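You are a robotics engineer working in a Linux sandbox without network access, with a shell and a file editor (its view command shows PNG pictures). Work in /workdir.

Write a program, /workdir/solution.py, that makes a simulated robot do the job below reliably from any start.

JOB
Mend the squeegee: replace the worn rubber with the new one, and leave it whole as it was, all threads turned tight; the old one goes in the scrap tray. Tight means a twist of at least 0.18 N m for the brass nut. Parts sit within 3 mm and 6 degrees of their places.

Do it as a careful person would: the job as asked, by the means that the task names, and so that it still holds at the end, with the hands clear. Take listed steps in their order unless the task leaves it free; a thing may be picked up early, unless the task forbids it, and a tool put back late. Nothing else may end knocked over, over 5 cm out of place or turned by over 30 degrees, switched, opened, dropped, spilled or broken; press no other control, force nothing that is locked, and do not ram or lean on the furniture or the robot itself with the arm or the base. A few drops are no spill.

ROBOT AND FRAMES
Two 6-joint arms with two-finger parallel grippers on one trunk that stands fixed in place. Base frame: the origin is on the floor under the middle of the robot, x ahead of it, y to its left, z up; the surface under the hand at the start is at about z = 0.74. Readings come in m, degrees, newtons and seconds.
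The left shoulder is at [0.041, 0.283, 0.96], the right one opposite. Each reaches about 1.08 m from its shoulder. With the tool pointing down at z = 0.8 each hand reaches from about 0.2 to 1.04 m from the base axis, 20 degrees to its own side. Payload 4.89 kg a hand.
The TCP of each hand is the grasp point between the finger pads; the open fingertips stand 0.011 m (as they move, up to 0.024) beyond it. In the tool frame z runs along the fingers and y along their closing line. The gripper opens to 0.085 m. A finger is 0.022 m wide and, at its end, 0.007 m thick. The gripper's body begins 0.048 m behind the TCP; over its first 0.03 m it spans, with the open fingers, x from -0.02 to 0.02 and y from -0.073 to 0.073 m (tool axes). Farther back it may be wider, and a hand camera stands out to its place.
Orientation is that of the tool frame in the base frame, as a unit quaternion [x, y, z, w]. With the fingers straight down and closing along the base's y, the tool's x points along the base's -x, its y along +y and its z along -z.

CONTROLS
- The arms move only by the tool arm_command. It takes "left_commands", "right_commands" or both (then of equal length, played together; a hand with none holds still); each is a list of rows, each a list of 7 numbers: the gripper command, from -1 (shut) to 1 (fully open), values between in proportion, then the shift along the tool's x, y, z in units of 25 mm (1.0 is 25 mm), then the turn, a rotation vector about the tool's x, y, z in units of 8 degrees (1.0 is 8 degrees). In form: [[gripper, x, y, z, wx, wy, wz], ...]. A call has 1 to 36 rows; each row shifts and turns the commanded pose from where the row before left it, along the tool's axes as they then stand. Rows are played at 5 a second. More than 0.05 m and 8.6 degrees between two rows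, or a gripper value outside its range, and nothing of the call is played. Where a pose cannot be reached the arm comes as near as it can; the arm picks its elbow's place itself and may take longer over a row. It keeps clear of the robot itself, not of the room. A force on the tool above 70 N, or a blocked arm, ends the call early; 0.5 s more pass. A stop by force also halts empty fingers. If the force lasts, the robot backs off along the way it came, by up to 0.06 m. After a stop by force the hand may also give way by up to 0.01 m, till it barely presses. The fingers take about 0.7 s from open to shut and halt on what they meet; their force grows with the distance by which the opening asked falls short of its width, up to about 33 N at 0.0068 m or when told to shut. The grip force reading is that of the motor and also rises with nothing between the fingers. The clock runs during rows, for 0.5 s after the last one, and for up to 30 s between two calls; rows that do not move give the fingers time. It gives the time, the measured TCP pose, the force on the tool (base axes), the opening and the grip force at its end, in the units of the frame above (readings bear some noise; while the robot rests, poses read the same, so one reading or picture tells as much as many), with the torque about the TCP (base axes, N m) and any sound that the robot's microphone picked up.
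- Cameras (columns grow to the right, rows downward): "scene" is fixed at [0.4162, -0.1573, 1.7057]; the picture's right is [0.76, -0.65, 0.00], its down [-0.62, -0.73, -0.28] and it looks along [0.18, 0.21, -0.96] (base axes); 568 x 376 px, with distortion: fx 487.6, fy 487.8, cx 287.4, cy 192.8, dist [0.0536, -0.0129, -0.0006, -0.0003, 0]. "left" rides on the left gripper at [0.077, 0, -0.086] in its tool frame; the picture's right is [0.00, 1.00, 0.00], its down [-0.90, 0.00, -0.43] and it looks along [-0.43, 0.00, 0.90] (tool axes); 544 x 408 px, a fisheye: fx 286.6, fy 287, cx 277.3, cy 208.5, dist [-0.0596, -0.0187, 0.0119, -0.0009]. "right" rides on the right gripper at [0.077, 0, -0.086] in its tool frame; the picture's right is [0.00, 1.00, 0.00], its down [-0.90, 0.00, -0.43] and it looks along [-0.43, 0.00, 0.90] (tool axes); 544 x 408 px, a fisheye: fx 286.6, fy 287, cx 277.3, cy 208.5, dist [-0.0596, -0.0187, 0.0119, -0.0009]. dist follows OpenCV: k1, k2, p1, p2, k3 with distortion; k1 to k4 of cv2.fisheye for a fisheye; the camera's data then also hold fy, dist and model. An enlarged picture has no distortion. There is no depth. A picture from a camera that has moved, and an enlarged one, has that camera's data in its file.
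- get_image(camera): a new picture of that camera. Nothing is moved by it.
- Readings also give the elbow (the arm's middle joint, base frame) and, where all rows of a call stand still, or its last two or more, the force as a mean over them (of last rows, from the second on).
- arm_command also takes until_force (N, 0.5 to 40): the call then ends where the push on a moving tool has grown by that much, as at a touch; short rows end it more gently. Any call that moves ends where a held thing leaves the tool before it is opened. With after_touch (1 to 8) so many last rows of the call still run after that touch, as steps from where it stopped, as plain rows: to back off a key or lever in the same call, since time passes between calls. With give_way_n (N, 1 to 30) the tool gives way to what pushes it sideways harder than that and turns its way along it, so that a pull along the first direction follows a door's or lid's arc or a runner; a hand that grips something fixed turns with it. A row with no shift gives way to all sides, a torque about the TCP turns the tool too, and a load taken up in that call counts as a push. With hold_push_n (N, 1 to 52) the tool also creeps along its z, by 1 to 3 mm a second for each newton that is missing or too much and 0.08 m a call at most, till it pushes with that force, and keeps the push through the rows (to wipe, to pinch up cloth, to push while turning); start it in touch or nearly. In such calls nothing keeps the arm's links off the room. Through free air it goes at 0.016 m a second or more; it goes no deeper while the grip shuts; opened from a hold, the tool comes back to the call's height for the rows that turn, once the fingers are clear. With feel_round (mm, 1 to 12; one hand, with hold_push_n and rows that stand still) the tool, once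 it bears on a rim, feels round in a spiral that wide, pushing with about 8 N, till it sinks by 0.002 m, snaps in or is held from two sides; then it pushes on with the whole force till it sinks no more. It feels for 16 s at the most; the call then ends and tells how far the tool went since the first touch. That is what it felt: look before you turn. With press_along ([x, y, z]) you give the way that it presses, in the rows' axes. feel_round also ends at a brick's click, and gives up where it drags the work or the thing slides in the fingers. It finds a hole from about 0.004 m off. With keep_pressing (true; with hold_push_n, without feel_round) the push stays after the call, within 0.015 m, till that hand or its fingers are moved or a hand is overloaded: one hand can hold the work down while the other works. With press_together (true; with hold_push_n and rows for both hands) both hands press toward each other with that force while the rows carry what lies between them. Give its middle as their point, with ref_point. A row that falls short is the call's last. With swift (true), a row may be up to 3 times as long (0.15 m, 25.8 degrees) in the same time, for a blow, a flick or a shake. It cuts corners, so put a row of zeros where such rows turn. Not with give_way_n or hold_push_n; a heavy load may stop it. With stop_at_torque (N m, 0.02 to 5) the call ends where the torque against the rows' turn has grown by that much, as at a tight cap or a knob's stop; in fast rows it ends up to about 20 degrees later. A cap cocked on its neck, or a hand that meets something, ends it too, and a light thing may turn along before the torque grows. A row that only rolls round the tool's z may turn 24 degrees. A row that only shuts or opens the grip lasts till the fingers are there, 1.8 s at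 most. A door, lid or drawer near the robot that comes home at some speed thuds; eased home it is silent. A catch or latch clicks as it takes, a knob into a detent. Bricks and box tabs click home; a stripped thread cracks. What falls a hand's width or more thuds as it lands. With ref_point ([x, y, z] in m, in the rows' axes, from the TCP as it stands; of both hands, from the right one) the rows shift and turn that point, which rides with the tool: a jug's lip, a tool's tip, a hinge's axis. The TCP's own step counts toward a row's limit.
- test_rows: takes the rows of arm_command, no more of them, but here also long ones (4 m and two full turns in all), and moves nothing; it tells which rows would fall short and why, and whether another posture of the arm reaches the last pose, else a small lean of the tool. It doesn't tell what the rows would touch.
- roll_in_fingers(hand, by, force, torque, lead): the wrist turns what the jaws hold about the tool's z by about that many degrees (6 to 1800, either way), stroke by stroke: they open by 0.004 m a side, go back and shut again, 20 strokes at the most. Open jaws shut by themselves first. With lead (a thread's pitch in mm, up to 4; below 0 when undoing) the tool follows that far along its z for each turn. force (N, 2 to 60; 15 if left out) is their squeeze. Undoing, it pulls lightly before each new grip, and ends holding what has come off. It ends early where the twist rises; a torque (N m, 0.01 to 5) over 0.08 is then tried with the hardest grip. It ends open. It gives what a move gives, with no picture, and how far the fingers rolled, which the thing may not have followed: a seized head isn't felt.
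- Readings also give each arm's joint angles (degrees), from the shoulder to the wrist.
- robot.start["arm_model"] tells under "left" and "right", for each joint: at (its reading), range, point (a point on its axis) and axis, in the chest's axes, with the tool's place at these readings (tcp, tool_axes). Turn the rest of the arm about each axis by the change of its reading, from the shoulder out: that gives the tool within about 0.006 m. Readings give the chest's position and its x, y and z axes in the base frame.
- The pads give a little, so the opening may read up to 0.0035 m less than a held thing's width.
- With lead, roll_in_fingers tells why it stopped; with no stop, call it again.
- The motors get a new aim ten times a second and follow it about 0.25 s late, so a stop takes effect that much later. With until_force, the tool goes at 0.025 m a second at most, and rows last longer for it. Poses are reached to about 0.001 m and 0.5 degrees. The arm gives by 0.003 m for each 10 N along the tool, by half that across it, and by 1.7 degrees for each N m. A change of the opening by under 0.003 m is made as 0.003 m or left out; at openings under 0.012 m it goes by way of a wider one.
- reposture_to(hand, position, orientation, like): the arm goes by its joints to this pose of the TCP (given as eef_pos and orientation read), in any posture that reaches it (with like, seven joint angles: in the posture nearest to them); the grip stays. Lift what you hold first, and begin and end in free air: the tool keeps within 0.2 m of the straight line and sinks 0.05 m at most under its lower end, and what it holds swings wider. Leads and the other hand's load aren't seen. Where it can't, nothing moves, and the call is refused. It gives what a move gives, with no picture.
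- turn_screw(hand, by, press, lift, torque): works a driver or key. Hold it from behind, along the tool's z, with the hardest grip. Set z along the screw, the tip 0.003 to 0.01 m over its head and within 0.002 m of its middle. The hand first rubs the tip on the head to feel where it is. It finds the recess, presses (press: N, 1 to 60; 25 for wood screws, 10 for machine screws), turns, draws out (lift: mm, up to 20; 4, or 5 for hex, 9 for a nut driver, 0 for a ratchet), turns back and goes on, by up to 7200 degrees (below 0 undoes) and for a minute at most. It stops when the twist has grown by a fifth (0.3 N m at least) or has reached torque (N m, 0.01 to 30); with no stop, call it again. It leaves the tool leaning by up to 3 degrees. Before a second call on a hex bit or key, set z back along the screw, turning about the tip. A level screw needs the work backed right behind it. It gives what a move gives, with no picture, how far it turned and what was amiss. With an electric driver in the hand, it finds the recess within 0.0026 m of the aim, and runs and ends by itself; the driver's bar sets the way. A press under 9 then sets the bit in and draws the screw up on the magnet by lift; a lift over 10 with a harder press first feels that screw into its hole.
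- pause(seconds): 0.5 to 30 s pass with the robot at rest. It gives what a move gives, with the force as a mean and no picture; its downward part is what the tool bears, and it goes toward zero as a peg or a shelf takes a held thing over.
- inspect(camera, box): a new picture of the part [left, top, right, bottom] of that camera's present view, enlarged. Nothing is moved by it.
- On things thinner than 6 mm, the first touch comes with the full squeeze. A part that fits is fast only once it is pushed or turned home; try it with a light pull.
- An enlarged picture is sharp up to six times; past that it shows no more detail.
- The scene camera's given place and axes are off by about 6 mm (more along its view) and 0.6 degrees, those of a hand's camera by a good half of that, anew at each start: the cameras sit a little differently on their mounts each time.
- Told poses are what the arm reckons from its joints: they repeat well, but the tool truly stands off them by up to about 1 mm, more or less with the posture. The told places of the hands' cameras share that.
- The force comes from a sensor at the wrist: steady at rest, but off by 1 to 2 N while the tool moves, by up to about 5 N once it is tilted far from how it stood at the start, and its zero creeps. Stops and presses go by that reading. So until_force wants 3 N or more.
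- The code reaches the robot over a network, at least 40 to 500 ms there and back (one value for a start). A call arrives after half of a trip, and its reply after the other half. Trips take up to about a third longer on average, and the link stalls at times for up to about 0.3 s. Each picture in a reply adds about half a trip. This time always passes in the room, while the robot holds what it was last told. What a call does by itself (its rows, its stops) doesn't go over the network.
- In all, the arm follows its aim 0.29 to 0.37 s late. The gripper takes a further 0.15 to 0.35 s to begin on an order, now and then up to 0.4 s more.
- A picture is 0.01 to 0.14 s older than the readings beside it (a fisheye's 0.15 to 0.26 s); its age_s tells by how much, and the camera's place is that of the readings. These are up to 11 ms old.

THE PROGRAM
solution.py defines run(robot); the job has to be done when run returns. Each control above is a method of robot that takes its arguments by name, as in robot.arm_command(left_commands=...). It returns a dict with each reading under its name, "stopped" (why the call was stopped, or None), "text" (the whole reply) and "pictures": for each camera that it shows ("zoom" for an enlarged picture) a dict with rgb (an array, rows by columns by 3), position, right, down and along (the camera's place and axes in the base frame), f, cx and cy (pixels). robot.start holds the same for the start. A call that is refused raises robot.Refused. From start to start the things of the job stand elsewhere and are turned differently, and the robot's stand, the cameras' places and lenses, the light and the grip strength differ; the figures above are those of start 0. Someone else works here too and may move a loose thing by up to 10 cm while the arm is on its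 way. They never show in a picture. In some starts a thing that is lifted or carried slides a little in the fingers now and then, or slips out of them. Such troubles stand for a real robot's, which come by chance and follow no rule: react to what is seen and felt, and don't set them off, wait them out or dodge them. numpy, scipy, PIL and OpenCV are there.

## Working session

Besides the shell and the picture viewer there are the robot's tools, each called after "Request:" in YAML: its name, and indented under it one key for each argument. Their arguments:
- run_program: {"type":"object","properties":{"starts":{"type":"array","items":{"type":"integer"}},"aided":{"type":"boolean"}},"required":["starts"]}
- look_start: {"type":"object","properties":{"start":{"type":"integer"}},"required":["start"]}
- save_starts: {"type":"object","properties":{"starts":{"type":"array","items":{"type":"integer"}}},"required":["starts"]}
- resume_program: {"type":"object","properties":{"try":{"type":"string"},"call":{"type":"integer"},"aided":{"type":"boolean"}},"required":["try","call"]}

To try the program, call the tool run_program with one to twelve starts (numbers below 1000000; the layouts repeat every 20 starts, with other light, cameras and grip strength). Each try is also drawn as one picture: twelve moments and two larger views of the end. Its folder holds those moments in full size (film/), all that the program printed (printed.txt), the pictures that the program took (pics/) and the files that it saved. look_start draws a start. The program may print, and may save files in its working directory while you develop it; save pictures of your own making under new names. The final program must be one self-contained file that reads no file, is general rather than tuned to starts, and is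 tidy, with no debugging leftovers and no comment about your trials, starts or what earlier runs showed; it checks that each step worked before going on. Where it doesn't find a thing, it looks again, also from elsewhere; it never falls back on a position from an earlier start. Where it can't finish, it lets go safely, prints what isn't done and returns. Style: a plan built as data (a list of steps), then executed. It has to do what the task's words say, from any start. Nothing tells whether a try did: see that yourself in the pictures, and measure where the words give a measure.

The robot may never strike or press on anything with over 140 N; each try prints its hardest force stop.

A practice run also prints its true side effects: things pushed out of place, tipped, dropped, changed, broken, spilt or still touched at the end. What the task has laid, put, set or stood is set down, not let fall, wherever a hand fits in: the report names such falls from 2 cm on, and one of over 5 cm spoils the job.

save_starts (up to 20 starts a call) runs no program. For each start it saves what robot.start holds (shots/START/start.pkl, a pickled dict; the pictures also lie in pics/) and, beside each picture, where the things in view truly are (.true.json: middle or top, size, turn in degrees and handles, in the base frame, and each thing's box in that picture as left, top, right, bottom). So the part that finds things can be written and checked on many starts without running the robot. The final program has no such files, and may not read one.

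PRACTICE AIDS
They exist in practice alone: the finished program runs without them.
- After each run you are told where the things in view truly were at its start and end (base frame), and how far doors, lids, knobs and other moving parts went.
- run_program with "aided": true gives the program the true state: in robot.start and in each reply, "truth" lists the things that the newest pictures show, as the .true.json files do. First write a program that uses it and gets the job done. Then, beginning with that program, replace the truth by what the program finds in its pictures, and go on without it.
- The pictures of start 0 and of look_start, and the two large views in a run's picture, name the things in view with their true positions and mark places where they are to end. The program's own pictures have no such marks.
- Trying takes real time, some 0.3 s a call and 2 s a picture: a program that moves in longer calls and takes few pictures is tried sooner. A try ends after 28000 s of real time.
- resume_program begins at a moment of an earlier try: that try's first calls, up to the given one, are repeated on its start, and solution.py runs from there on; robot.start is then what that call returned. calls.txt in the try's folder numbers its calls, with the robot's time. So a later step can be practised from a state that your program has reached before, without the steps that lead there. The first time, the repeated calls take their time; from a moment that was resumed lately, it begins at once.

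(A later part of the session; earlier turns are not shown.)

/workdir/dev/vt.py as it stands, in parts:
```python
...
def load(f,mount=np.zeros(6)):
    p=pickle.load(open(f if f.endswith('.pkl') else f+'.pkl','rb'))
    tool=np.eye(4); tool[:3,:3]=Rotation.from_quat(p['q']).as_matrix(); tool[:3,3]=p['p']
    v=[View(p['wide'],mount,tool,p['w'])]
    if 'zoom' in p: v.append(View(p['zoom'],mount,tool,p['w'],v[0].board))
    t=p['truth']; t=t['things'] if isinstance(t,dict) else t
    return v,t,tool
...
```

Request:
run_program:
  starts: [32,33,34,35,36,37,38,39,40,41,42,43]
  aided: false

```text
start 32: the program ran to its end; ended at 1329 s after 643 calls; force stops 0; side effects: none; picture: runs/029_start32/film.png
truly, at the start (base frame, m): new rubber middle [0.631, -0.205, 0.764], turned 0.0 degrees; clamp bar middle [0.629, 0.01, 0.774], turned -90.0 degrees; brass nut middle [0.629, 0.085, 0.789], turned -90.0 degrees; brass nut middle [0.629, 0.01, 0.789], turned -90.0 degrees; brass nut middle [0.629, -0.065, 0.789], turned -90.0 degrees; worn rubber middle [0.639, 0.01, 0.764], turned -90.0 degrees; scrap top [0.631, 0.25, 0.756], turned -90.0 degrees; scrap tray middle [0.631, 0.25, 0.766], turned -90.0 degrees; letter a stencil middle [0.636, 0.54, 0.748], turned -178.0 degrees; squeegee handle middle [0.605, 0.01, 0.77], turned -90.0 degrees; mending board middle [0.631, 0.01, 0.752], turned -90.0 degrees; number two stencil middle [0.396, 0.4, 0.748], turned -94.0 degrees; squeegee leaflet middle [0.894, -0.005, 0.873], turned -91.0 degrees
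truly, at the end (base frame, m): new rubber middle [0.639, 0.01, 0.764], turned -91.0 degrees; clamp bar middle [0.63, 0.01, 0.774], turned -90.0 degrees; brass nut middle [0.63, 0.086, 0.789], turned 82.0 degrees; brass nut middle [0.629, 0.011, 0.789], turned -85.0 degrees; brass nut middle [0.629, -0.064, 0.789], turned -104.0 degrees; worn rubber middle [0.631, 0.25, 0.76], turned 0.0 degrees; scrap top [0.631, 0.25, 0.756], turned -90.0 degrees; number two stencil middle [0.396, 0.4, 0.748], turned -94.0 degrees; letter a stencil middle [0.636, 0.54, 0.748], turned -178.0 degrees; scrap tray middle [0.631, 0.25, 0.766], turned -90.0 degrees; red t-shirt middle [0.46, -0.687, 0.766], its own corners (two of the hem, then the upper outer ends) [[0.452, -0.705, 0.741], [0.511, -0.671, 0.741], [0.547, -0.649, 0.745], [0.387, -0.753, 0.741]], the middle of its top edge [0.575, -0.687, 0.741], 24% lying open
put nut 2 on and turn it tight: the nut has slid in the fingers
put nut 2 on and turn it tight: the fingers shut to 0 mm
Done: the squeegee has its new rubber, its nuts are tight and the worn rubber is in the tray.

start 33: the program ran to its end; ended at 1302 s after 629 calls; force stops 0; side effects: none; picture: runs/029_start33/film.png
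truly, at the start (base frame, m): new rubber middle [0.681, -0.205, 0.764], turned 0.0 degrees; clamp bar middle [0.679, 0.01, 0.774], turned -90.0 degrees; brass nut middle [0.679, 0.085, 0.789], turned -90.0 degrees; brass nut middle [0.679, 0.01, 0.789], turned -90.0 degrees; brass nut middle [0.679, -0.065, 0.789], turned -90.0 degrees; worn rubber middle [0.689, 0.01, 0.764], turned -90.0 degrees; scrap top [0.681, 0.25, 0.756], turned -90.0 degrees; scrap tray middle [0.681, 0.25, 0.766], turned -90.0 degrees; squeegee handle middle [0.655, 0.01, 0.77], turned -90.0 degrees; number two stencil middle [0.446, 0.4, 0.748], turned -94.0 degrees; mending board middle [0.681, 0.01, 0.752], turned -90.0 degrees
truly, at the end (base frame, m): new rubber middle [0.688, 0.009, 0.764], turned -91.0 degrees; clamp bar middle [0.679, 0.009, 0.774], turned -90.0 degrees; brass nut middle [0.679, 0.084, 0.789], turned 32.0 degrees; brass nut middle [0.679, 0.009, 0.789], turned -93.0 degrees; brass nut middle [0.678, -0.066, 0.789], turned -97.0 degrees; worn rubber middle [0.681, 0.25, 0.76], turned -1.0 degrees; scrap top [0.681, 0.25, 0.756], turned -90.0 degrees; number two stencil middle [0.446, 0.4, 0.748], turned -94.0 degrees; letter a stencil middle [0.686, 0.54, 0.748], turned -178.0 degrees; scrap tray middle [0.681, 0.25, 0.766], turned -90.0 degrees; red t-shirt middle [0.51, -0.687, 0.766], its own corners (two of the hem, then the upper outer ends) [[0.502, -0.705, 0.741], [0.561, -0.671, 0.741], [0.597, -0.649, 0.745], [0.437, -0.753, 0.741]], the middle of its top edge [0.625, -0.687, 0.741], 24% lying open
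put nut 1 on and turn it tight: the nut is not down on the bar
put nut 1 on and turn it tight: the nut is not down on the bar
Done: the squeegee has its new rubber, its nuts are tight and the worn rubber is in the tray.

start 34: the program ran to its end; ended at 877 s after 357 calls; force stops 0; side effects: none; picture: runs/029_start34/film.png
truly, at the start (base frame, m): new rubber middle [0.631, -0.305, 0.764], turned 0.0 degrees; clamp bar middle [0.629, -0.09, 0.774], turned -90.0 degrees; brass nut middle [0.629, -0.015, 0.789], turned -90.0 degrees; brass nut middle [0.629, -0.09, 0.789], turned -90.0 degrees; brass nut middle [0.629, -0.165, 0.789], turned -90.0 degrees; worn rubber middle [0.639, -0.09, 0.764], turned -90.0 degrees; scrap top [0.631, 0.15, 0.756], turned -90.0 degrees; scrap tray middle [0.631, 0.15, 0.766], turned -90.0 degrees; squeegee handle middle [0.605, -0.09, 0.77], turned -90.0 degrees; mending board middle [0.631, -0.09, 0.752], turned -90.0 degrees; number two stencil middle [0.396, 0.3, 0.748], turned -94.0 degrees; squeegee leaflet middle [0.892, -0.078, 0.873], turned -92.0 degrees; letter a stencil middle [0.636, 0.44, 0.748], turned -178.0 degrees
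truly, at the end (base frame, m): new rubber middle [0.631, -0.305, 0.764], turned 0.0 degrees; clamp bar middle [0.703, -0.09, 0.757], turned -90.0 degrees; brass nut middle [0.521, -0.017, 0.762], turned 69.0 degrees; brass nut middle [0.521, -0.092, 0.762], turned 69.0 degrees; brass nut middle [0.521, -0.166, 0.762], turned 68.0 degrees; worn rubber middle [0.632, 0.149, 0.76], turned 180.0 degrees; scrap top [0.631, 0.15, 0.756], turned -90.0 degrees; number two stencil middle [0.396, 0.3, 0.748], turned -94.0 degrees; letter a stencil middle [0.636, 0.44, 0.748], turned -178.0 degrees; scrap tray middle [0.631, 0.15, 0.766], turned -90.0 degrees; red t-shirt middle [0.46, -0.787, 0.766], its own corners (two of the hem, then the upper outer ends) [[0.452, -0.805, 0.741], [0.511, -0.771, 0.741], [0.547, -0.749, 0.745], [0.387, -0.853, 0.741]], the middle of its top edge [0.575, -0.787, 0.741], 24% lying open
lay the worn rubber in the scrap tray: the worn rubber is not to be seen
lay the worn rubber in the scrap tray: the worn rubber is not to be seen
lay the worn rubber in the scrap tray: the worn rubber is not to be seen
lay the worn rubber in the scrap tray: the worn rubber is not to be seen
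lay the worn rubber in the scrap tray: the worn rubber is not to be seen
Not done: lay the worn rubber in the scrap tray; put the new rubber on the studs; put the clamp bar on the studs; put nut 2 on and turn it tight; put nut 1 on and turn it tight; put nut 3 on and turn it tight

start 35: the program ran to its end; ended at 1229 s after 581 calls; force stops 0; side effects: none; picture: runs/029_start35/film.png
truly, at the start (base frame, m): new rubber middle [0.631, -0.205, 0.764], turned 0.0 degrees; clamp bar middle [0.629, 0.01, 0.774], turned -90.0 degrees; brass nut middle [0.629, 0.085, 0.789], turned -90.0 degrees; brass nut middle [0.629, 0.01, 0.789], turned -90.0 degrees; brass nut middle [0.629, -0.065, 0.789], turned -90.0 degrees; worn rubber middle [0.639, 0.01, 0.764], turned -90.0 degrees; scrap top [0.631, 0.25, 0.756], turned -90.0 degrees; scrap tray middle [0.631, 0.25, 0.766], turned -90.0 degrees; squeegee handle middle [0.605, 0.01, 0.77], turned -90.0 degrees; mending board middle [0.631, 0.01, 0.752], turned -90.0 degrees; squeegee leaflet middle [0.887, -0.033, 0.873], turned -89.0 degrees; number two stencil middle [0.396, 0.4, 0.748], turned -94.0 degrees
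truly, at the end (base frame, m): new rubber middle [0.64, 0.008, 0.764], turned -90.0 degrees; clamp bar middle [0.63, 0.009, 0.774], turned -90.0 degrees; brass nut middle [0.63, 0.083, 0.789], turned 72.0 degrees; brass nut middle [0.629, 0.008, 0.789], turned -98.0 degrees; brass nut middle [0.629, -0.067, 0.789], turned -101.0 degrees; worn rubber middle [0.633, 0.247, 0.76], turned 0.0 degrees; scrap top [0.631, 0.249, 0.756], turned -90.0 degrees; number two stencil middle [0.396, 0.4, 0.748], turned -94.0 degrees; letter a stencil middle [0.636, 0.54, 0.748], turned -178.0 degrees; scrap tray middle [0.631, 0.249, 0.766], turned -90.0 degrees; red t-shirt middle [0.46, -0.687, 0.766], its own corners (two of the hem, then the upper outer ends) [[0.452, -0.705, 0.741], [0.511, -0.671, 0.741], [0.547, -0.649, 0.745], [0.387, -0.753, 0.741]], the middle of its top edge [0.575, -0.687, 0.741], 24% lying open
Done: the squeegee has its new rubber, its nuts are tight and the worn rubber is in the tray.

start 36: the program ran to its end; ended at 1281 s after 577 calls; force stops 0; side effects: none; picture: runs/029_start36/film.png
truly, at the start (base frame, m): new rubber middle [0.681, -0.155, 0.764], turned 0.0 degrees; clamp bar middle [0.679, 0.06, 0.774], turned -90.0 degrees; brass nut middle [0.679, 0.135, 0.789], turned -90.0 degrees; brass nut middle [0.679, 0.06, 0.789], turned -90.0 degrees; brass nut middle [0.679, -0.015, 0.789], turned -90.0 degrees; worn rubber middle [0.689, 0.06, 0.764], turned -90.0 degrees; scrap top [0.681, 0.3, 0.756], turned -90.0 degrees; scrap tray middle [0.681, 0.3, 0.766], turned -90.0 degrees; squeegee handle middle [0.655, 0.06, 0.77], turned -90.0 degrees; mending board middle [0.681, 0.06, 0.752], turned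 -90.0 degrees; number two stencil middle [0.446, 0.45, 0.748], turned -94.0 degrees
truly, at the end (base frame, m): new rubber middle [0.689, 0.059, 0.764], turned -91.0 degrees; clamp bar middle [0.68, 0.06, 0.774], turned -91.0 degrees; brass nut middle [0.68, 0.135, 0.789], turned -100.0 degrees; brass nut middle [0.679, 0.06, 0.789], turned 92.0 degrees; brass nut middle [0.679, -0.015, 0.789], turned -103.0 degrees; worn rubber middle [0.682, 0.298, 0.76], turned 0.0 degrees; scrap top [0.681, 0.3, 0.756], turned -90.0 degrees; number two stencil middle [0.446, 0.45, 0.748], turned -94.0 degrees; scrap tray middle [0.681, 0.3, 0.766], turned -90.0 degrees; red t-shirt middle [0.51, -0.637, 0.766], its own corners (two of the hem, then the upper outer ends) [[0.502, -0.655, 0.741], [0.561, -0.621, 0.741], [0.597, -0.599, 0.745], [0.437, -0.703, 0.741]], the middle of its top edge [0.625, -0.637, 0.741], 24% lying open; letter a stencil middle [0.686, 0.59, 0.748], turned -178.0 degrees
Done: the squeegee has its new rubber, its nuts are tight and the worn rubber is in the tray.

start 37: the program ran to its end; ended at 1373 s after 653 calls; force stops 0; side effects: none; picture: runs/029_start37/film.png
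truly, at the start (base frame, m): new rubber middle [0.681, -0.155, 0.764], turned 0.0 degrees; clamp bar middle [0.679, 0.06, 0.774], turned -90.0 degrees; brass nut middle [0.679, 0.135, 0.789], turned -90.0 degrees; brass nut middle [0.679, 0.06, 0.789], turned -90.0 degrees; brass nut middle [0.679, -0.015, 0.789], turned -90.0 degrees; worn rubber middle [0.689, 0.06, 0.764], turned -90.0 degrees; scrap top [0.681, 0.3, 0.756], turned -90.0 degrees; scrap tray middle [0.681, 0.3, 0.766], turned -90.0 degrees; squeegee handle middle [0.655, 0.06, 0.77], turned -90.0 degrees; letter a stencil middle [0.686, 0.59, 0.748], turned -178.0 degrees; number two stencil middle [0.446, 0.45, 0.748], turned -94.0 degrees; mending board middle [0.681, 0.06, 0.752], turned -90.0 degrees; squeegee leaflet middle [0.943, 0.059, 0.873], turned -89.0 degrees
truly, at the end (base frame, m): new rubber middle [0.689, 0.061, 0.764], turned -91.0 degrees; clamp bar middle [0.679, 0.06, 0.774], turned -91.0 degrees; brass nut middle [0.679, 0.135, 0.789], turned -101.0 degrees; brass nut middle [0.679, 0.06, 0.789], turned -89.0 degrees; brass nut middle [0.678, -0.015, 0.789], turned 70.0 degrees; worn rubber middle [0.681, 0.298, 0.76], turned 0.0 degrees; scrap top [0.681, 0.3, 0.756], turned -90.0 degrees; number two stencil middle [0.446, 0.45, 0.748], turned -94.0 degrees; scrap tray middle [0.681, 0.3, 0.766], turned -90.0 degrees; red t-shirt middle [0.51, -0.637, 0.766], its own corners (two of the hem, then the upper outer ends) [[0.502, -0.655, 0.741], [0.561, -0.621, 0.741], [0.597, -0.599, 0.745], [0.437, -0.703, 0.741]], the middle of its top edge [0.625, -0.637, 0.741], 24% lying open; letter a stencil middle [0.686, 0.59, 0.748], turned -178.0 degrees
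put nut 3 on and turn it tight: the nut has slid in the fingers
put nut 3 on and turn it tight: the nut has slid in the fingers
Done: the squeegee has its new rubber, its nuts are tight and the worn rubber is in the tray.

start 38: the program ran to its end; ended at 1354 s after 613 calls; force stops 0; side effects: none; picture: runs/029_start38/film.png
truly, at the start (base frame, m): new rubber middle [0.631, -0.205, 0.764], turned 0.0 degrees; clamp bar middle [0.629, 0.01, 0.774], turned -90.0 degrees; brass nut middle [0.629, 0.085, 0.789], turned -90.0 degrees; brass nut middle [0.629, 0.01, 0.789], turned -90.0 degrees; brass nut middle [0.629, -0.065, 0.789], turned -90.0 degrees; worn rubber middle [0.639, 0.01, 0.764], turned -90.0 degrees; scrap top [0.631, 0.25, 0.756], turned -90.0 degrees; scrap tray middle [0.631, 0.25, 0.766], turned -90.0 degrees; squeegee handle middle [0.605, 0.01, 0.77], turned -90.0 degrees; letter a stencil middle [0.636, 0.54, 0.748], turned -178.0 degrees; mending board middle [0.631, 0.01, 0.752], turned -90.0 degrees; number two stencil middle [0.396, 0.4, 0.748], turned -94.0 degrees; squeegee leaflet middle [0.889, -0.023, 0.873], turned -89.0 degrees
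truly, at the end (base frame, m): new rubber middle [0.639, 0.01, 0.764], turned -91.0 degrees; clamp bar middle [0.63, 0.011, 0.774], turned -91.0 degrees; brass nut middle [0.63, 0.086, 0.789], turned 78.0 degrees; brass nut middle [0.63, 0.011, 0.789], turned -99.0 degrees; brass nut middle [0.629, -0.064, 0.789], turned 71.0 degrees; worn rubber middle [0.631, 0.249, 0.76], turned -1.0 degrees; scrap top [0.631, 0.25, 0.756], turned -90.0 degrees; number two stencil middle [0.396, 0.4, 0.748], turned -94.0 degrees; letter a stencil middle [0.636, 0.54, 0.748], turned -178.0 degrees; scrap tray middle [0.631, 0.25, 0.766], turned -90.0 degrees; red t-shirt middle [0.46, -0.687, 0.766], its own corners (two of the hem, then the upper outer ends) [[0.452, -0.705, 0.741], [0.511, -0.671, 0.741], [0.547, -0.649, 0.745], [0.387, -0.753, 0.741]], the middle of its top edge [0.575, -0.687, 0.741], 24% lying open
put nut 1 on and turn it tight: the fingers shut to 0 mm
Done: the squeegee has its new rubber, its nuts are tight and the worn rubber is in the tray.

start 39: the program ran to its end; ended at 960 s after 430 calls; force stops 0; side effects: none; picture: runs/029_start39/film.png
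truly, at the start (base frame, m): new rubber middle [0.681, -0.205, 0.764], turned 0.0 degrees; clamp bar middle [0.679, 0.01, 0.774], turned -90.0 degrees; brass nut middle [0.679, 0.085, 0.789], turned -90.0 degrees; brass nut middle [0.679, 0.01, 0.789], turned -90.0 degrees; brass nut middle [0.679, -0.065, 0.789], turned -90.0 degrees; worn rubber middle [0.689, 0.01, 0.764], turned -90.0 degrees; scrap top [0.681, 0.25, 0.756], turned -90.0 degrees; squeegee handle middle [0.655, 0.01, 0.77], turned -90.0 degrees; scrap tray middle [0.681, 0.25, 0.766], turned -90.0 degrees; mending board middle [0.681, 0.01, 0.752], turned -90.0 degrees; number two stencil middle [0.446, 0.4, 0.748], turned -94.0 degrees; letter a stencil middle [0.686, 0.54, 0.748], turned -178.0 degrees
truly, at the end (base frame, m): new rubber middle [0.689, 0.01, 0.764], turned -90.0 degrees; clamp bar middle [0.679, 0.009, 0.78], turned -90.0 degrees; brass nut middle [0.572, 0.086, 0.762], turned 69.0 degrees; brass nut middle [0.572, 0.011, 0.762], turned 69.0 degrees; brass nut middle [0.572, -0.065, 0.762], turned 68.0 degrees; worn rubber middle [0.682, 0.25, 0.76], turned -1.0 degrees; scrap top [0.681, 0.25, 0.756], turned -90.0 degrees; number two stencil middle [0.446, 0.4, 0.748], turned -94.0 degrees; letter a stencil middle [0.686, 0.54, 0.748], turned -178.0 degrees; scrap tray middle [0.681, 0.25, 0.766], turned -90.0 degrees; red t-shirt middle [0.51, -0.687, 0.766], its own corners (two of the hem, then the upper outer ends) [[0.502, -0.705, 0.741], [0.561, -0.671, 0.741], [0.597, -0.649, 0.745], [0.437, -0.753, 0.741]], the middle of its top edge [0.625, -0.687, 0.741], 24% lying open
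put the clamp bar on the studs: the clamp bar does not lie flat in its seat
put the clamp bar on the studs: the clamp bar does not lie flat in its seat
put the clamp bar on the studs: the clamp bar does not lie flat in its seat
put the clamp bar on the studs: the clamp bar does not lie flat in its seat
put the clamp bar on the studs: the clamp bar does not lie flat in its seat
Not done: put the clamp bar on the studs; put nut 2 on and turn it tight; put nut 1 on and turn it tight; put nut 3 on and turn it tight

start 40: the program ran to its end; ended at 1390 s after 601 calls; force stops 0; side effects: none; picture: runs/029_start40/film.png
truly, at the start (base frame, m): new rubber middle [0.631, -0.255, 0.764], turned 0.0 degrees; clamp bar middle [0.629, -0.04, 0.774], turned -90.0 degrees; brass nut middle [0.629, 0.035, 0.789], turned -90.0 degrees; brass nut middle [0.629, -0.04, 0.789], turned -90.0 degrees; brass nut middle [0.629, -0.115, 0.789], turned -90.0 degrees; worn rubber middle [0.639, -0.04, 0.764], turned -90.0 degrees; scrap top [0.631, 0.2, 0.756], turned -90.0 degrees; scrap tray middle [0.631, 0.2, 0.766], turned -90.0 degrees; squeegee handle middle [0.605, -0.04, 0.77], turned -90.0 degrees; mending board middle [0.631, -0.04, 0.752], turned -90.0 degrees; number two stencil middle [0.396, 0.35, 0.748], turned -94.0 degrees; squeegee leaflet middle [0.899, 0.012, 0.873], turned -89.0 degrees; letter a stencil middle [0.636, 0.49, 0.748], turned -178.0 degrees
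truly, at the end (base frame, m): new rubber middle [0.639, -0.041, 0.764], turned -91.0 degrees; clamp bar middle [0.63, -0.041, 0.774], turned -90.0 degrees; brass nut middle [0.63, 0.034, 0.789], turned 95.0 degrees; brass nut middle [0.629, -0.041, 0.789], turned -89.0 degrees; brass nut middle [0.628, -0.116, 0.789], turned -138.0 degrees; worn rubber middle [0.632, 0.195, 0.76], turned -3.0 degrees; scrap top [0.631, 0.2, 0.756], turned -90.0 degrees; number two stencil middle [0.396, 0.35, 0.748], turned -94.0 degrees; letter a stencil middle [0.636, 0.49, 0.748], turned -178.0 degrees; scrap tray middle [0.631, 0.2, 0.766], turned -90.0 degrees; red t-shirt middle [0.46, -0.737, 0.766], its own corners (two of the hem, then the upper outer ends) [[0.452, -0.755, 0.741], [0.511, -0.721, 0.741], [0.547, -0.699, 0.745], [0.387, -0.803, 0.741]], the middle of its top edge [0.575, -0.737, 0.741], 24% lying open
lay the worn rubber in the scrap tray: the left hand was stopped: stopped in row 15 (left hand): the held thing left the tool; the commanded pose is now the measured one
put the new rubber on the studs: the right hand was stopped: stopped in row 9 (right hand): the held thing left the tool; the commanded pose is now the measured one
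Done: the squeegee has its new rubber, its nuts are tight and the worn rubber is in the tray.

start 41: the program ran to its end; ended at 1373 s after 591 calls; force stops 0; side effects: none; picture: runs/029_start41/film.png
truly, at the start (base frame, m): new rubber middle [0.631, -0.205, 0.764], turned 0.0 degrees; clamp bar middle [0.629, 0.01, 0.774], turned -90.0 degrees; brass nut middle [0.629, 0.085, 0.789], turned -90.0 degrees; brass nut middle [0.629, 0.01, 0.789], turned -90.0 degrees; brass nut middle [0.629, -0.065, 0.789], turned -90.0 degrees; worn rubber middle [0.639, 0.01, 0.764], turned -90.0 degrees; scrap top [0.631, 0.25, 0.756], turned -90.0 degrees; scrap tray middle [0.631, 0.25, 0.766], turned -90.0 degrees; squeegee handle middle [0.605, 0.01, 0.77], turned -90.0 degrees; mending board middle [0.631, 0.01, 0.752], turned -90.0 degrees; number two stencil middle [0.396, 0.4, 0.748], turned -94.0 degrees
truly, at the end (base frame, m): new rubber middle [0.636, 0.009, 0.764], turned -91.0 degrees; clamp bar middle [0.626, 0.01, 0.774], turned -91.0 degrees; brass nut middle [0.627, 0.085, 0.789], turned 80.0 degrees; brass nut middle [0.626, 0.01, 0.789], turned -101.0 degrees; brass nut middle [0.625, -0.065, 0.789], turned 80.0 degrees; worn rubber middle [0.629, 0.248, 0.76], turned -1.0 degrees; scrap top [0.629, 0.25, 0.756], turned -90.0 degrees; number two stencil middle [0.396, 0.4, 0.748], turned -94.0 degrees; letter a stencil middle [0.636, 0.54, 0.748], turned -178.0 degrees; scrap tray middle [0.629, 0.25, 0.766], turned -90.0 degrees; red t-shirt middle [0.46, -0.687, 0.766], its own corners (two of the hem, then the upper outer ends) [[0.452, -0.705, 0.741], [0.511, -0.671, 0.741], [0.547, -0.649, 0.745], [0.387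, -0.753, 0.741]], the middle of its top edge [0.575, -0.687, 0.741], 24% lying open
take nut 3 off: the right hand was stopped: stopped in row 12 (right hand): the held thing left the tool; the commanded pose is now the measured one
Done: the squeegee has its new rubber, its nuts are tight and the worn rubber is in the tray.

start 42: the program ran to its end; ended at 1222 s after 575 calls; force stops 0; side effects: none; picture: runs/029_start42/film.png
truly, at the start (base frame, m): new rubber middle [0.731, -0.105, 0.764], turned 0.0 degrees; clamp bar middle [0.729, 0.11, 0.774], turned -90.0 degrees; brass nut middle [0.729, 0.185, 0.789], turned -90.0 degrees; brass nut middle [0.729, 0.11, 0.789], turned -90.0 degrees; brass nut middle [0.729, 0.035, 0.789], turned -90.0 degrees; worn rubber middle [0.739, 0.11, 0.764], turned -90.0 degrees; scrap top [0.731, 0.35, 0.756], turned -90.0 degrees; scrap tray middle [0.731, 0.35, 0.766], turned -90.0 degrees; squeegee handle middle [0.705, 0.11, 0.77], turned -90.0 degrees; number two stencil middle [0.496, 0.5, 0.748], turned -94.0 degrees; mending board middle [0.731, 0.11, 0.752], turned -90.0 degrees
truly, at the end (base frame, m): new rubber middle [0.738, 0.109, 0.764], turned -91.0 degrees; clamp bar middle [0.729, 0.109, 0.774], turned -91.0 degrees; brass nut middle [0.73, 0.184, 0.789], turned 77.0 degrees; brass nut middle [0.729, 0.109, 0.789], turned -95.0 degrees; brass nut middle [0.728, 0.034, 0.789], turned 79.0 degrees; worn rubber middle [0.733, 0.348, 0.76], turned 0.0 degrees; scrap top [0.731, 0.35, 0.756], turned -90.0 degrees; red t-shirt middle [0.56, -0.587, 0.766], its own corners (two of the hem, then the upper outer ends) [[0.552, -0.605, 0.741], [0.611, -0.571, 0.741],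 [0.647, -0.549, 0.745], [0.487, -0.653, 0.741]], the middle of its top edge [0.675, -0.587, 0.741], 24% lying open; scrap tray middle [0.731, 0.35, 0.766], turned -90.0 degrees
Done: the squeegee has its new rubber, its nuts are tight and the worn rubber is in the tray.

start 43: the program ran to its end; ended at 1415 s after 575 calls; force stops 0; side effects: none; picture: runs/029_start43/film.png
truly, at the start (base frame, m): new rubber middle [0.631, -0.155, 0.764], turned 0.0 degrees; clamp bar middle [0.629, 0.06, 0.774], turned -90.0 degrees; brass nut middle [0.629, 0.135, 0.789], turned -90.0 degrees; brass nut middle [0.629, 0.06, 0.789], turned -90.0 degrees; brass nut middle [0.629, -0.015, 0.789], turned -90.0 degrees; worn rubber middle [0.639, 0.06, 0.764], turned -90.0 degrees; scrap top [0.631, 0.3, 0.756], turned -90.0 degrees; scrap tray middle [0.631, 0.3, 0.766], turned -90.0 degrees; squeegee handle middle [0.605, 0.06, 0.77], turned -90.0 degrees; letter a stencil middle [0.636, 0.59, 0.748], turned -178.0 degrees; mending board middle [0.631, 0.06, 0.752], turned -90.0 degrees; number two stencil middle [0.396, 0.45, 0.748], turned -94.0 degrees; squeegee leaflet middle [0.891, 0.06, 0.873], turned -92.0 degrees
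truly, at the end (base frame, m): new rubber middle [0.64, 0.059, 0.764], turned -90.0 degrees; clamp bar middle [0.63, 0.06, 0.774], turned -90.0 degrees; brass nut middle [0.63, 0.135, 0.789], turned -91.0 degrees; brass nut middle [0.63, 0.06, 0.789], turned -100.0 degrees; brass nut middle [0.63, -0.015, 0.789], turned 78.0 degrees; worn rubber middle [0.632, 0.298, 0.76], turned -1.0 degrees; scrap top [0.631, 0.3, 0.756], turned -90.0 degrees; number two stencil middle [0.396, 0.45, 0.748], turned -94.0 degrees; scrap tray middle [0.631, 0.3, 0.766], turned -90.0 degrees; letter a stencil middle [0.636, 0.59, 0.748], turned -178.0 degrees; red t-shirt middle [0.46, -0.637, 0.766], its own corners (two of the hem, then the upper outer ends) [[0.452, -0.655, 0.741], [0.511, -0.621, 0.741], [0.547, -0.599, 0.745], [0.387, -0.703, 0.741]], the middle of its top edge [0.575, -0.637, 0.741], 24% lying open
put the clamp bar on the studs: the left hand was stopped: stopped in row 6 (left hand): the held thing left the tool; the commanded pose is now the measured one
Done: the squeegee has its new rubber, its nuts are tight and the worn rubber is in the tray.
```

```bash
cd /workdir && awk '/== lay the worn/{f++} /== let go/{if(f)exit} f' runs/029_start34/log.txt | grep -v '^   \.' | cut -c1-130 | head -50
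```

```text
== lay the worn rubber in the scrap tray (call 249, 616s)
  search scrap tray v[33] [0.637  0.1476 0.7779] y179.5 t0.0 col 0.54 edg 0.39 
  refine scrap tray v[33] [0.637  0.1476 0.7779] y179.5 t0.0 col 0.54 edg 0.37 
  search scrap tray v[33, 34] [0.6311 0.1489 0.7779] y180.0 t0.0 col 0.61 edg 0.42 
  refine scrap tray v[33, 34] [0.6311 0.149  0.7779] y-179.9 t0.0 col 0.61 edg 0.44 
  search worn rubber v[35] [ 0.7044 -0.0914  0.7628] y-89.9 t2.2 col 0.79 edg 0.62 
  refine worn rubber v[35] [ 0.7044 -0.0915  0.7631] y-90.0 t0.0 col 0.81 edg 0.60 
  search worn rubber v[35, 36] [ 0.7043 -0.0909  0.764 ] y-90.1 t0.9 col 0.79 edg 0.67 
  refine worn rubber v[35, 36] [ 0.7043 -0.091   0.764 ] y-90.2 t0.0 col 0.78 edg 0.64 
  search worn rubber v[37] [0.6155 0.1478 0.7598] y-0.3 t6.2 col 0.21 edg 0.67 
  refine worn rubber v[37] [0.6155 0.1476 0.7587] y-0.3 t0.0 col 0.21 edg 0.60 
  search worn rubber v[37] [0.5989 0.1489 0.7497] y0.4 t9.8 col 0.17 edg 0.56 
  refine worn rubber v[37] [0.5999 0.1477 0.7573] y-0.3 t0.0 col 0.17 edg 0.61 
  search worn rubber v[37] [0.6315 0.1477 0.7572] y179.7 t4.3 col 0.16 edg 0.68 
  refine worn rubber v[37] [0.6316 0.1476 0.7574] y179.7 t0.0 col 0.15 edg 0.72 
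  search worn rubber v[38] [0.6323 0.1479 0.7592] y0.2 t1.0 col 0.16 edg 0.70 
  refine worn rubber v[38] [0.6323 0.1469 0.7575] y-0.1 t0.0 col 0.16 edg 0.68 
  search worn rubber v[38] [0.6323 0.148  0.7593] y-179.7 t1.2 col 0.15 edg 0.69 
  refine worn rubber v[38] [0.6323 0.1465 0.7567] y179.9 t0.0 col 0.16 edg 0.76 
  search worn rubber v[38] [0.6324 0.1464 0.7565] y-179.7 t0.8 col 0.16 edg 0.74 
  refine worn rubber v[38] [0.6323 0.1463 0.7563] y179.9 t0.0 col 0.16 edg 0.76 
  search worn rubber v[39] [0.6313 0.149  0.7561] y179.1 t1.9 col 0.29 edg 0.74 
  refine worn rubber v[39] [0.6311 0.1472 0.7592] y179.5 t0.0 col 0.26 edg 0.73 
  search worn rubber v[39] [0.631  0.1464 0.7605] y179.2 t0.7 col 0.27 edg 0.74 
  refine worn rubber v[39] [0.631  0.1468 0.7599] y179.5 t0.0 col 0.25 edg 0.74 
  search worn rubber v[39] [0.6312 0.1499 0.7588] y-0.8 t9.0 col 0.19 edg 0.70 
  refine worn rubber v[39] [0.631  0.1471 0.7594] y-0.5 t0.0 col 0.25 edg 0.71 
  search worn rubber v[40] [0.654  0.1297 0.7016] y176.5 t34.2 col 0.13 edg 0.35 
  refine worn rubber v[40] [0.653  0.1282 0.7035] y175.7 t0.0 col -0.01 edg 0.19 
  search worn rubber v[40] [0.7303 0.0749 0.765 ] y-102.4 t35.0 col 0.05 edg 0.68 
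  refine worn rubber v[40] [0.7298 0.0748 0.764 ] y-103.1 t0.0 col -0.11 edg 0.20 
  search worn rubber v[40] [0.6222 0.0059 0.7638] y158.4 t19.4 col 0.18 edg 0.35 
  refine worn rubber v[40] [0.622  0.0055 0.7639] y158.9 t0.0 col 0.10 edg 0.14 
!! FAILED Failed('the worn rubber is not to be seen')
```

```bash
cd /workdir && awk '/== put the clamp/{f++} f>2{exit} f' runs/029_start39/log.txt | cut -c1-140 | tail -62
```

```text
   .321 749s r n16 [0.7548 0.0102 0.7906] y90.3 t0.3 w 0.0432 f [-0.2, -0.4, 0.6] tz 0.0 {'until_force': 4}  
   .322 751s r n4 [0.7549 0.0102 0.7793] y90.3 t0.4 w 0.0432 f [-0.3, -0.4, 0.3] tz -0.02 {'until_force': 4}  
   .323 753s r n1 [0.7544 0.0106 0.7793] y90.3 t0.3 w 0.03 f [-0.7, -0.9, 0.1] tz 0.02   
   .324 756s r n9 [0.7546 0.0108 0.8232] y90.3 t0.4 w 0.03 f [-0.5, -0.4, -1.7] tz -0.02 {'until_force': 12}  
   .325 757s r n4 [0.7436 0.0256 0.8229] y90.3 t0.4 w 0.03 f [0.0, -0.1, -1.8] tz -0.02   
  best handle v[51, 51, 51] [0.6794 0.0103 0.7781] y-89.5 t0.0 col 0.67 edg 0.93 
   .329 763s r n7 [0.679  0.0106 0.8231] y90.3 t0.4 w 0.03 f [-0.2, -0.7, -1.8] tz -0.01   
  refine clamp bar v[52, 52, 52] [0.6792 0.0109 0.8007] y-89.5 t0.2 col 0.61 edg 0.99 
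   .333 765s r n3 [0.6796 0.0102 0.8226] y90.3 t0.4 w 0.03 f [-0.5, -0.8, -0.9] tz -0.02   
   .334 766s r n4 [0.6796 0.0101 0.8225] y90.3 t0.4 w 0.03 f [0.1, -0.3, -1.5] tz -0.02   
   .335 768s r n4 [0.6792 0.01   0.8221] y90.8 t0.1 w 0.03 f [0.0, -0.3, -1.6] tz -0.01   
   .336 770s r n7 [0.6788 0.0097 0.8034] y90.3 t0.5 w 0.03 f [-0.1, -0.4, -1.4] tz -0.02 {'until_force': 4}  
   .337 772s r n13 [0.6787 0.0096 0.8024] y90.3 t0.5 w 0.03 f [-0.3, -0.4, 0.4] tz -0.04 {'until_force': 3} STOP5 (right force on the tool c
   .338 773s r n1 [0.6787 0.0095 0.8023] y90.3 t0.5 w 0.0415 f [0.0, -0.7, 0.1] tz -0.01   
   .339 775s r n4 [0.6785 0.0096 0.838 ] y90.3 t0.5 w 0.0415 f [0.0, -0.2, -0.2] tz -0.03   
   .340 777s r n6 [0.6292 0.0102 0.9278] y90.3 t0.0 w 0.0852 f [0.0, -0.1, 0.0] tz -0.02   
  search clamp bar v[53] [0.6797 0.0086 0.7796] y-89.5 t6.3 col 0.95 edg 0.75 
  refine clamp bar v[53] [0.6787 0.0084 0.7822] y-89.5 t0.0 col 0.96 edg 0.76 
   .342 780s r n6 [0.6789 0.0088 0.867 ] y115.5 t0.1 w 0.0852 f [0.0, -0.4, 0.0] tz -0.01   
  search clamp bar v[53, 54] [0.6795 0.009  0.7795] y-89.6 t2.9 col 0.95 edg 0.61 
  refine clamp bar v[53, 54] [0.6796 0.009  0.7792] y-89.6 t0.0 col 0.95 edg 0.66 
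   .344 783s r n6 [0.679  0.0479 0.8527] y90.5 t0.3 w 0.0 f [0.1, -0.5, 0.0] tz -0.02   
   .345 785s r n7 [0.6787 0.0473 0.8258] y90.5 t0.3 w 0.0 f [-0.2, -0.4, 0.5] tz 0.0 {'until_force': 4}  
   .346 787s r n5 [0.6789 0.047  0.8133] y90.5 t0.3 w 0.0 f [-0.1, 0.2, 0.5] tz -0.02 {'until_force': 4}  
   .347 790s r n23 [0.6791 0.0471 0.8089] y90.5 t0.3 w 0.0 f [-0.4, 0.0, 1.1] tz -0.01 {'until_force': 6} STOP10 (right force on the tool ch
   .348 792s r n7 [ 0.6797 -0.0281  0.8531] y90.5 t0.1 w 0.0 f [-0.2, 0.3, 0.1] tz -0.03   
   .349 794s r n7 [ 0.6797 -0.0279  0.8258] y90.5 t0.1 w 0.0 f [-0.1, 0.1, 0.2] tz -0.02 {'until_force': 4}  
   .350 796s r n5 [ 0.6795 -0.028   0.8135] y90.5 t0.3 w 0.0 f [-0.1, -0.4, 0.3] tz -0.01 {'until_force': 4}  
   .351 798s r n23 [ 0.6797 -0.0279  0.8086] y90.5 t0.3 w 0.0 f [-0.4, -0.2, 1.5] tz -0.02 {'until_force': 6} STOP9 (right force on the tool
!! FAILED Failed('the clamp bar does not lie flat in its seat')
== let go and look again (call 351, 798s)
   .352 800s r n1 [ 0.6797 -0.0278  0.809 ] y90.5 t0.3 w 0.012 f [-0.2, -0.3, 1.2] tz -0.03   
   .353 801s r n4 [ 0.6795 -0.0279  0.8434] y90.5 t0.3 w 0.012 f [-0.4, -0.6, -0.7] tz -0.05   
   .354 805s r n15 [0.659  0.01   0.9182] y0.7 t0.1 w 0.0852 f [0.0, -0.7, -0.2] tz -0.02   
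  search handle v[55] [0.6789 0.0102 0.7782] y-89.6 t0.0 col 0.73 edg 0.44 
   .356 810s r n14 [0.6596 0.0099 0.8678] y90.2 t0.2 w 0.0852 f [-0.2, -0.1, 0.3] tz -0.01   
  search handle v[55, 56] [0.6788 0.0095 0.7782] y-89.8 t0.0 col 0.73 edg 0.46 
  refine handle v[55, 56] [0.6789 0.0096 0.7782] y-89.7 t0.0 col 0.73 edg 0.46 
== put the clamp bar on the studs (call 357, 810s)
   .358 813s r n4 [0.6292 0.0092 0.9278] y90.6 t0.3 w 0.0852 f [-0.3, -0.2, -0.2] tz -0.03   
  search clamp bar v[57] [0.6797 0.0093 0.7794] y90.5 t6.8 col 0.95 edg 0.74 
  refine clamp bar v[57] [0.6787 0.0091 0.7817] y90.5 t0.0 col 0.97 edg 0.70 
   .360 816s r n6 [0.6789 0.0089 0.8668] y115.4 t0.4 w 0.0852 f [-0.4, -0.5, 0.5] tz -0.03   
  search clamp bar v[57, 58] [0.6795 0.0091 0.7792] y90.4 t3.8 col 0.94 edg 0.61 
  refine clamp bar v[57, 58] [0.6796 0.0091 0.779 ] y90.4 t0.0 col 0.93 edg 0.53 
   .362 820s r n6 [0.6791 0.0472 0.853 ] y90.8 t0.2 w 0.0 f [0.0, -0.5, 0.0] tz -0.01   
   .363 822s r n7 [0.679  0.0472 0.8258] y90.8 t0.2 w 0.0 f [-0.5, -0.3, 0.2] tz 0.0 {'until_force': 4}  
   .364 823s r n4 [0.6791 0.0475 0.8135] y90.3 t0.2 w 0.0 f [-0.1, -0.3, 0.5] tz -0.03 {'until_force': 4}  
   .365 826s r n24 [0.6789 0.0475 0.8089] y90.3 t0.2 w 0.0 f [-0.3, -0.6, 1.5] tz -0.01 {'until_force': 6} STOP10 (right force on the tool c
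   .366 828s r n7 [ 0.68   -0.0281  0.8531] y90.3 t0.4 w 0.0 f [0.0, 0.3, -0.2] tz -0.03   
   .367 830s r n7 [ 0.6799 -0.0278  0.8253] y90.8 t0.4 w 0.0 f [-0.4, -0.3, 0.3] tz -0.02 {'until_force': 4}  
   .368 832s r n4 [ 0.6794 -0.0278  0.8132] y90.4 t0.2 w 0.0 f [-0.2, -0.4, 0.5] tz 0.0 {'until_force': 4}  
   .369 834s r n23 [ 0.6798 -0.0278  0.8089] y90.4 t0.2 w 0.0 f [-0.4, -0.3, 1.0] tz -0.01 {'until_force': 6} STOP9 (right force on the tool
!! FAILED Failed('the clamp bar does not lie flat in its seat')
== let go and look again (call 369, 834s)
   .370 836s r n1 [ 0.6798 -0.0277  0.8093] y90.4 t0.2 w 0.012 f [-0.1, 0.0, 1.1] tz -0.01   
   .371 838s r n4 [ 0.6796 -0.0279  0.8431] y90.4 t0.2 w 0.012 f [-0.4, -0.3, 0.1] tz -0.03   
   .372 842s r n15 [0.6601 0.0099 0.9175] y0.7 t0.2 w 0.0848 f [-0.1, -0.6, 0.0] tz -0.03   
  search handle v[59] [0.679  0.0104 0.7782] y-89.8 t0.0 col 0.74 edg 0.44 
   .374 846s r n14 [0.659  0.0105 0.8692] y90.0 t0.2 w 0.0848 f [-0.2, -0.3, 0.3] tz -0.01   
  search handle v[59, 60] [0.679  0.0105 0.7782] y-89.8 t0.0 col 0.75 edg 0.45 
  refine handle v[59, 60] [0.6791 0.0105 0.7782] y-89.8 t0.0 col 0.74 edg 0.45 
```

```bash
cd /workdir && cat dev/sv.py; python - <<'EOF'
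import pickle,cv2,numpy as np
def im(run,n,k):
    d=pickle.load(open(f'runs/{run}/v{n:03d}.pkl','rb')); return cv2.imdecode(d['views'][k]['rgb'],1)
a=[im('029_start39',n,0) for n in (54,55,56)]
a=[cv2.resize(x[60:300,112:432],(640,480),interpolation=cv2.INTER_CUBIC) for x in a]
b=cv2.resize(im('029_start34',38,0),(640,480))
cv2.imwrite('v/a.png',np.vstack([np.hstack(a[:2]),np.hstack([a[2],b])])[...,::-1])
EOF
```

```text
# sv.py cols run:n[+k] ...   montage of logged views
exec(open('/workdir/dev/vt.py').read())
ims=[]
for a in sys.argv[2:]:
    run,n=a.split(':'); k=int(n.split('+')[1] or 1) if '+' in n else 0
    p=pickle.load(open(f'/workdir/runs/{run}/v{int(n.split("+")[0]):03d}.pkl','rb'))
    im=cv2.imdecode(p['views'][k]['rgb'],1); s=min(544/im.shape[1],408/im.shape[0]); im=cv2.resize(im,None,fx=s,fy=s,interpolation=cv2.INTER_AREA)
    cv2.putText(im,a,(3,14),0,.45,(255,255,0),1); ims.append(im)
mont(ims,int(sys.argv[1]))
```

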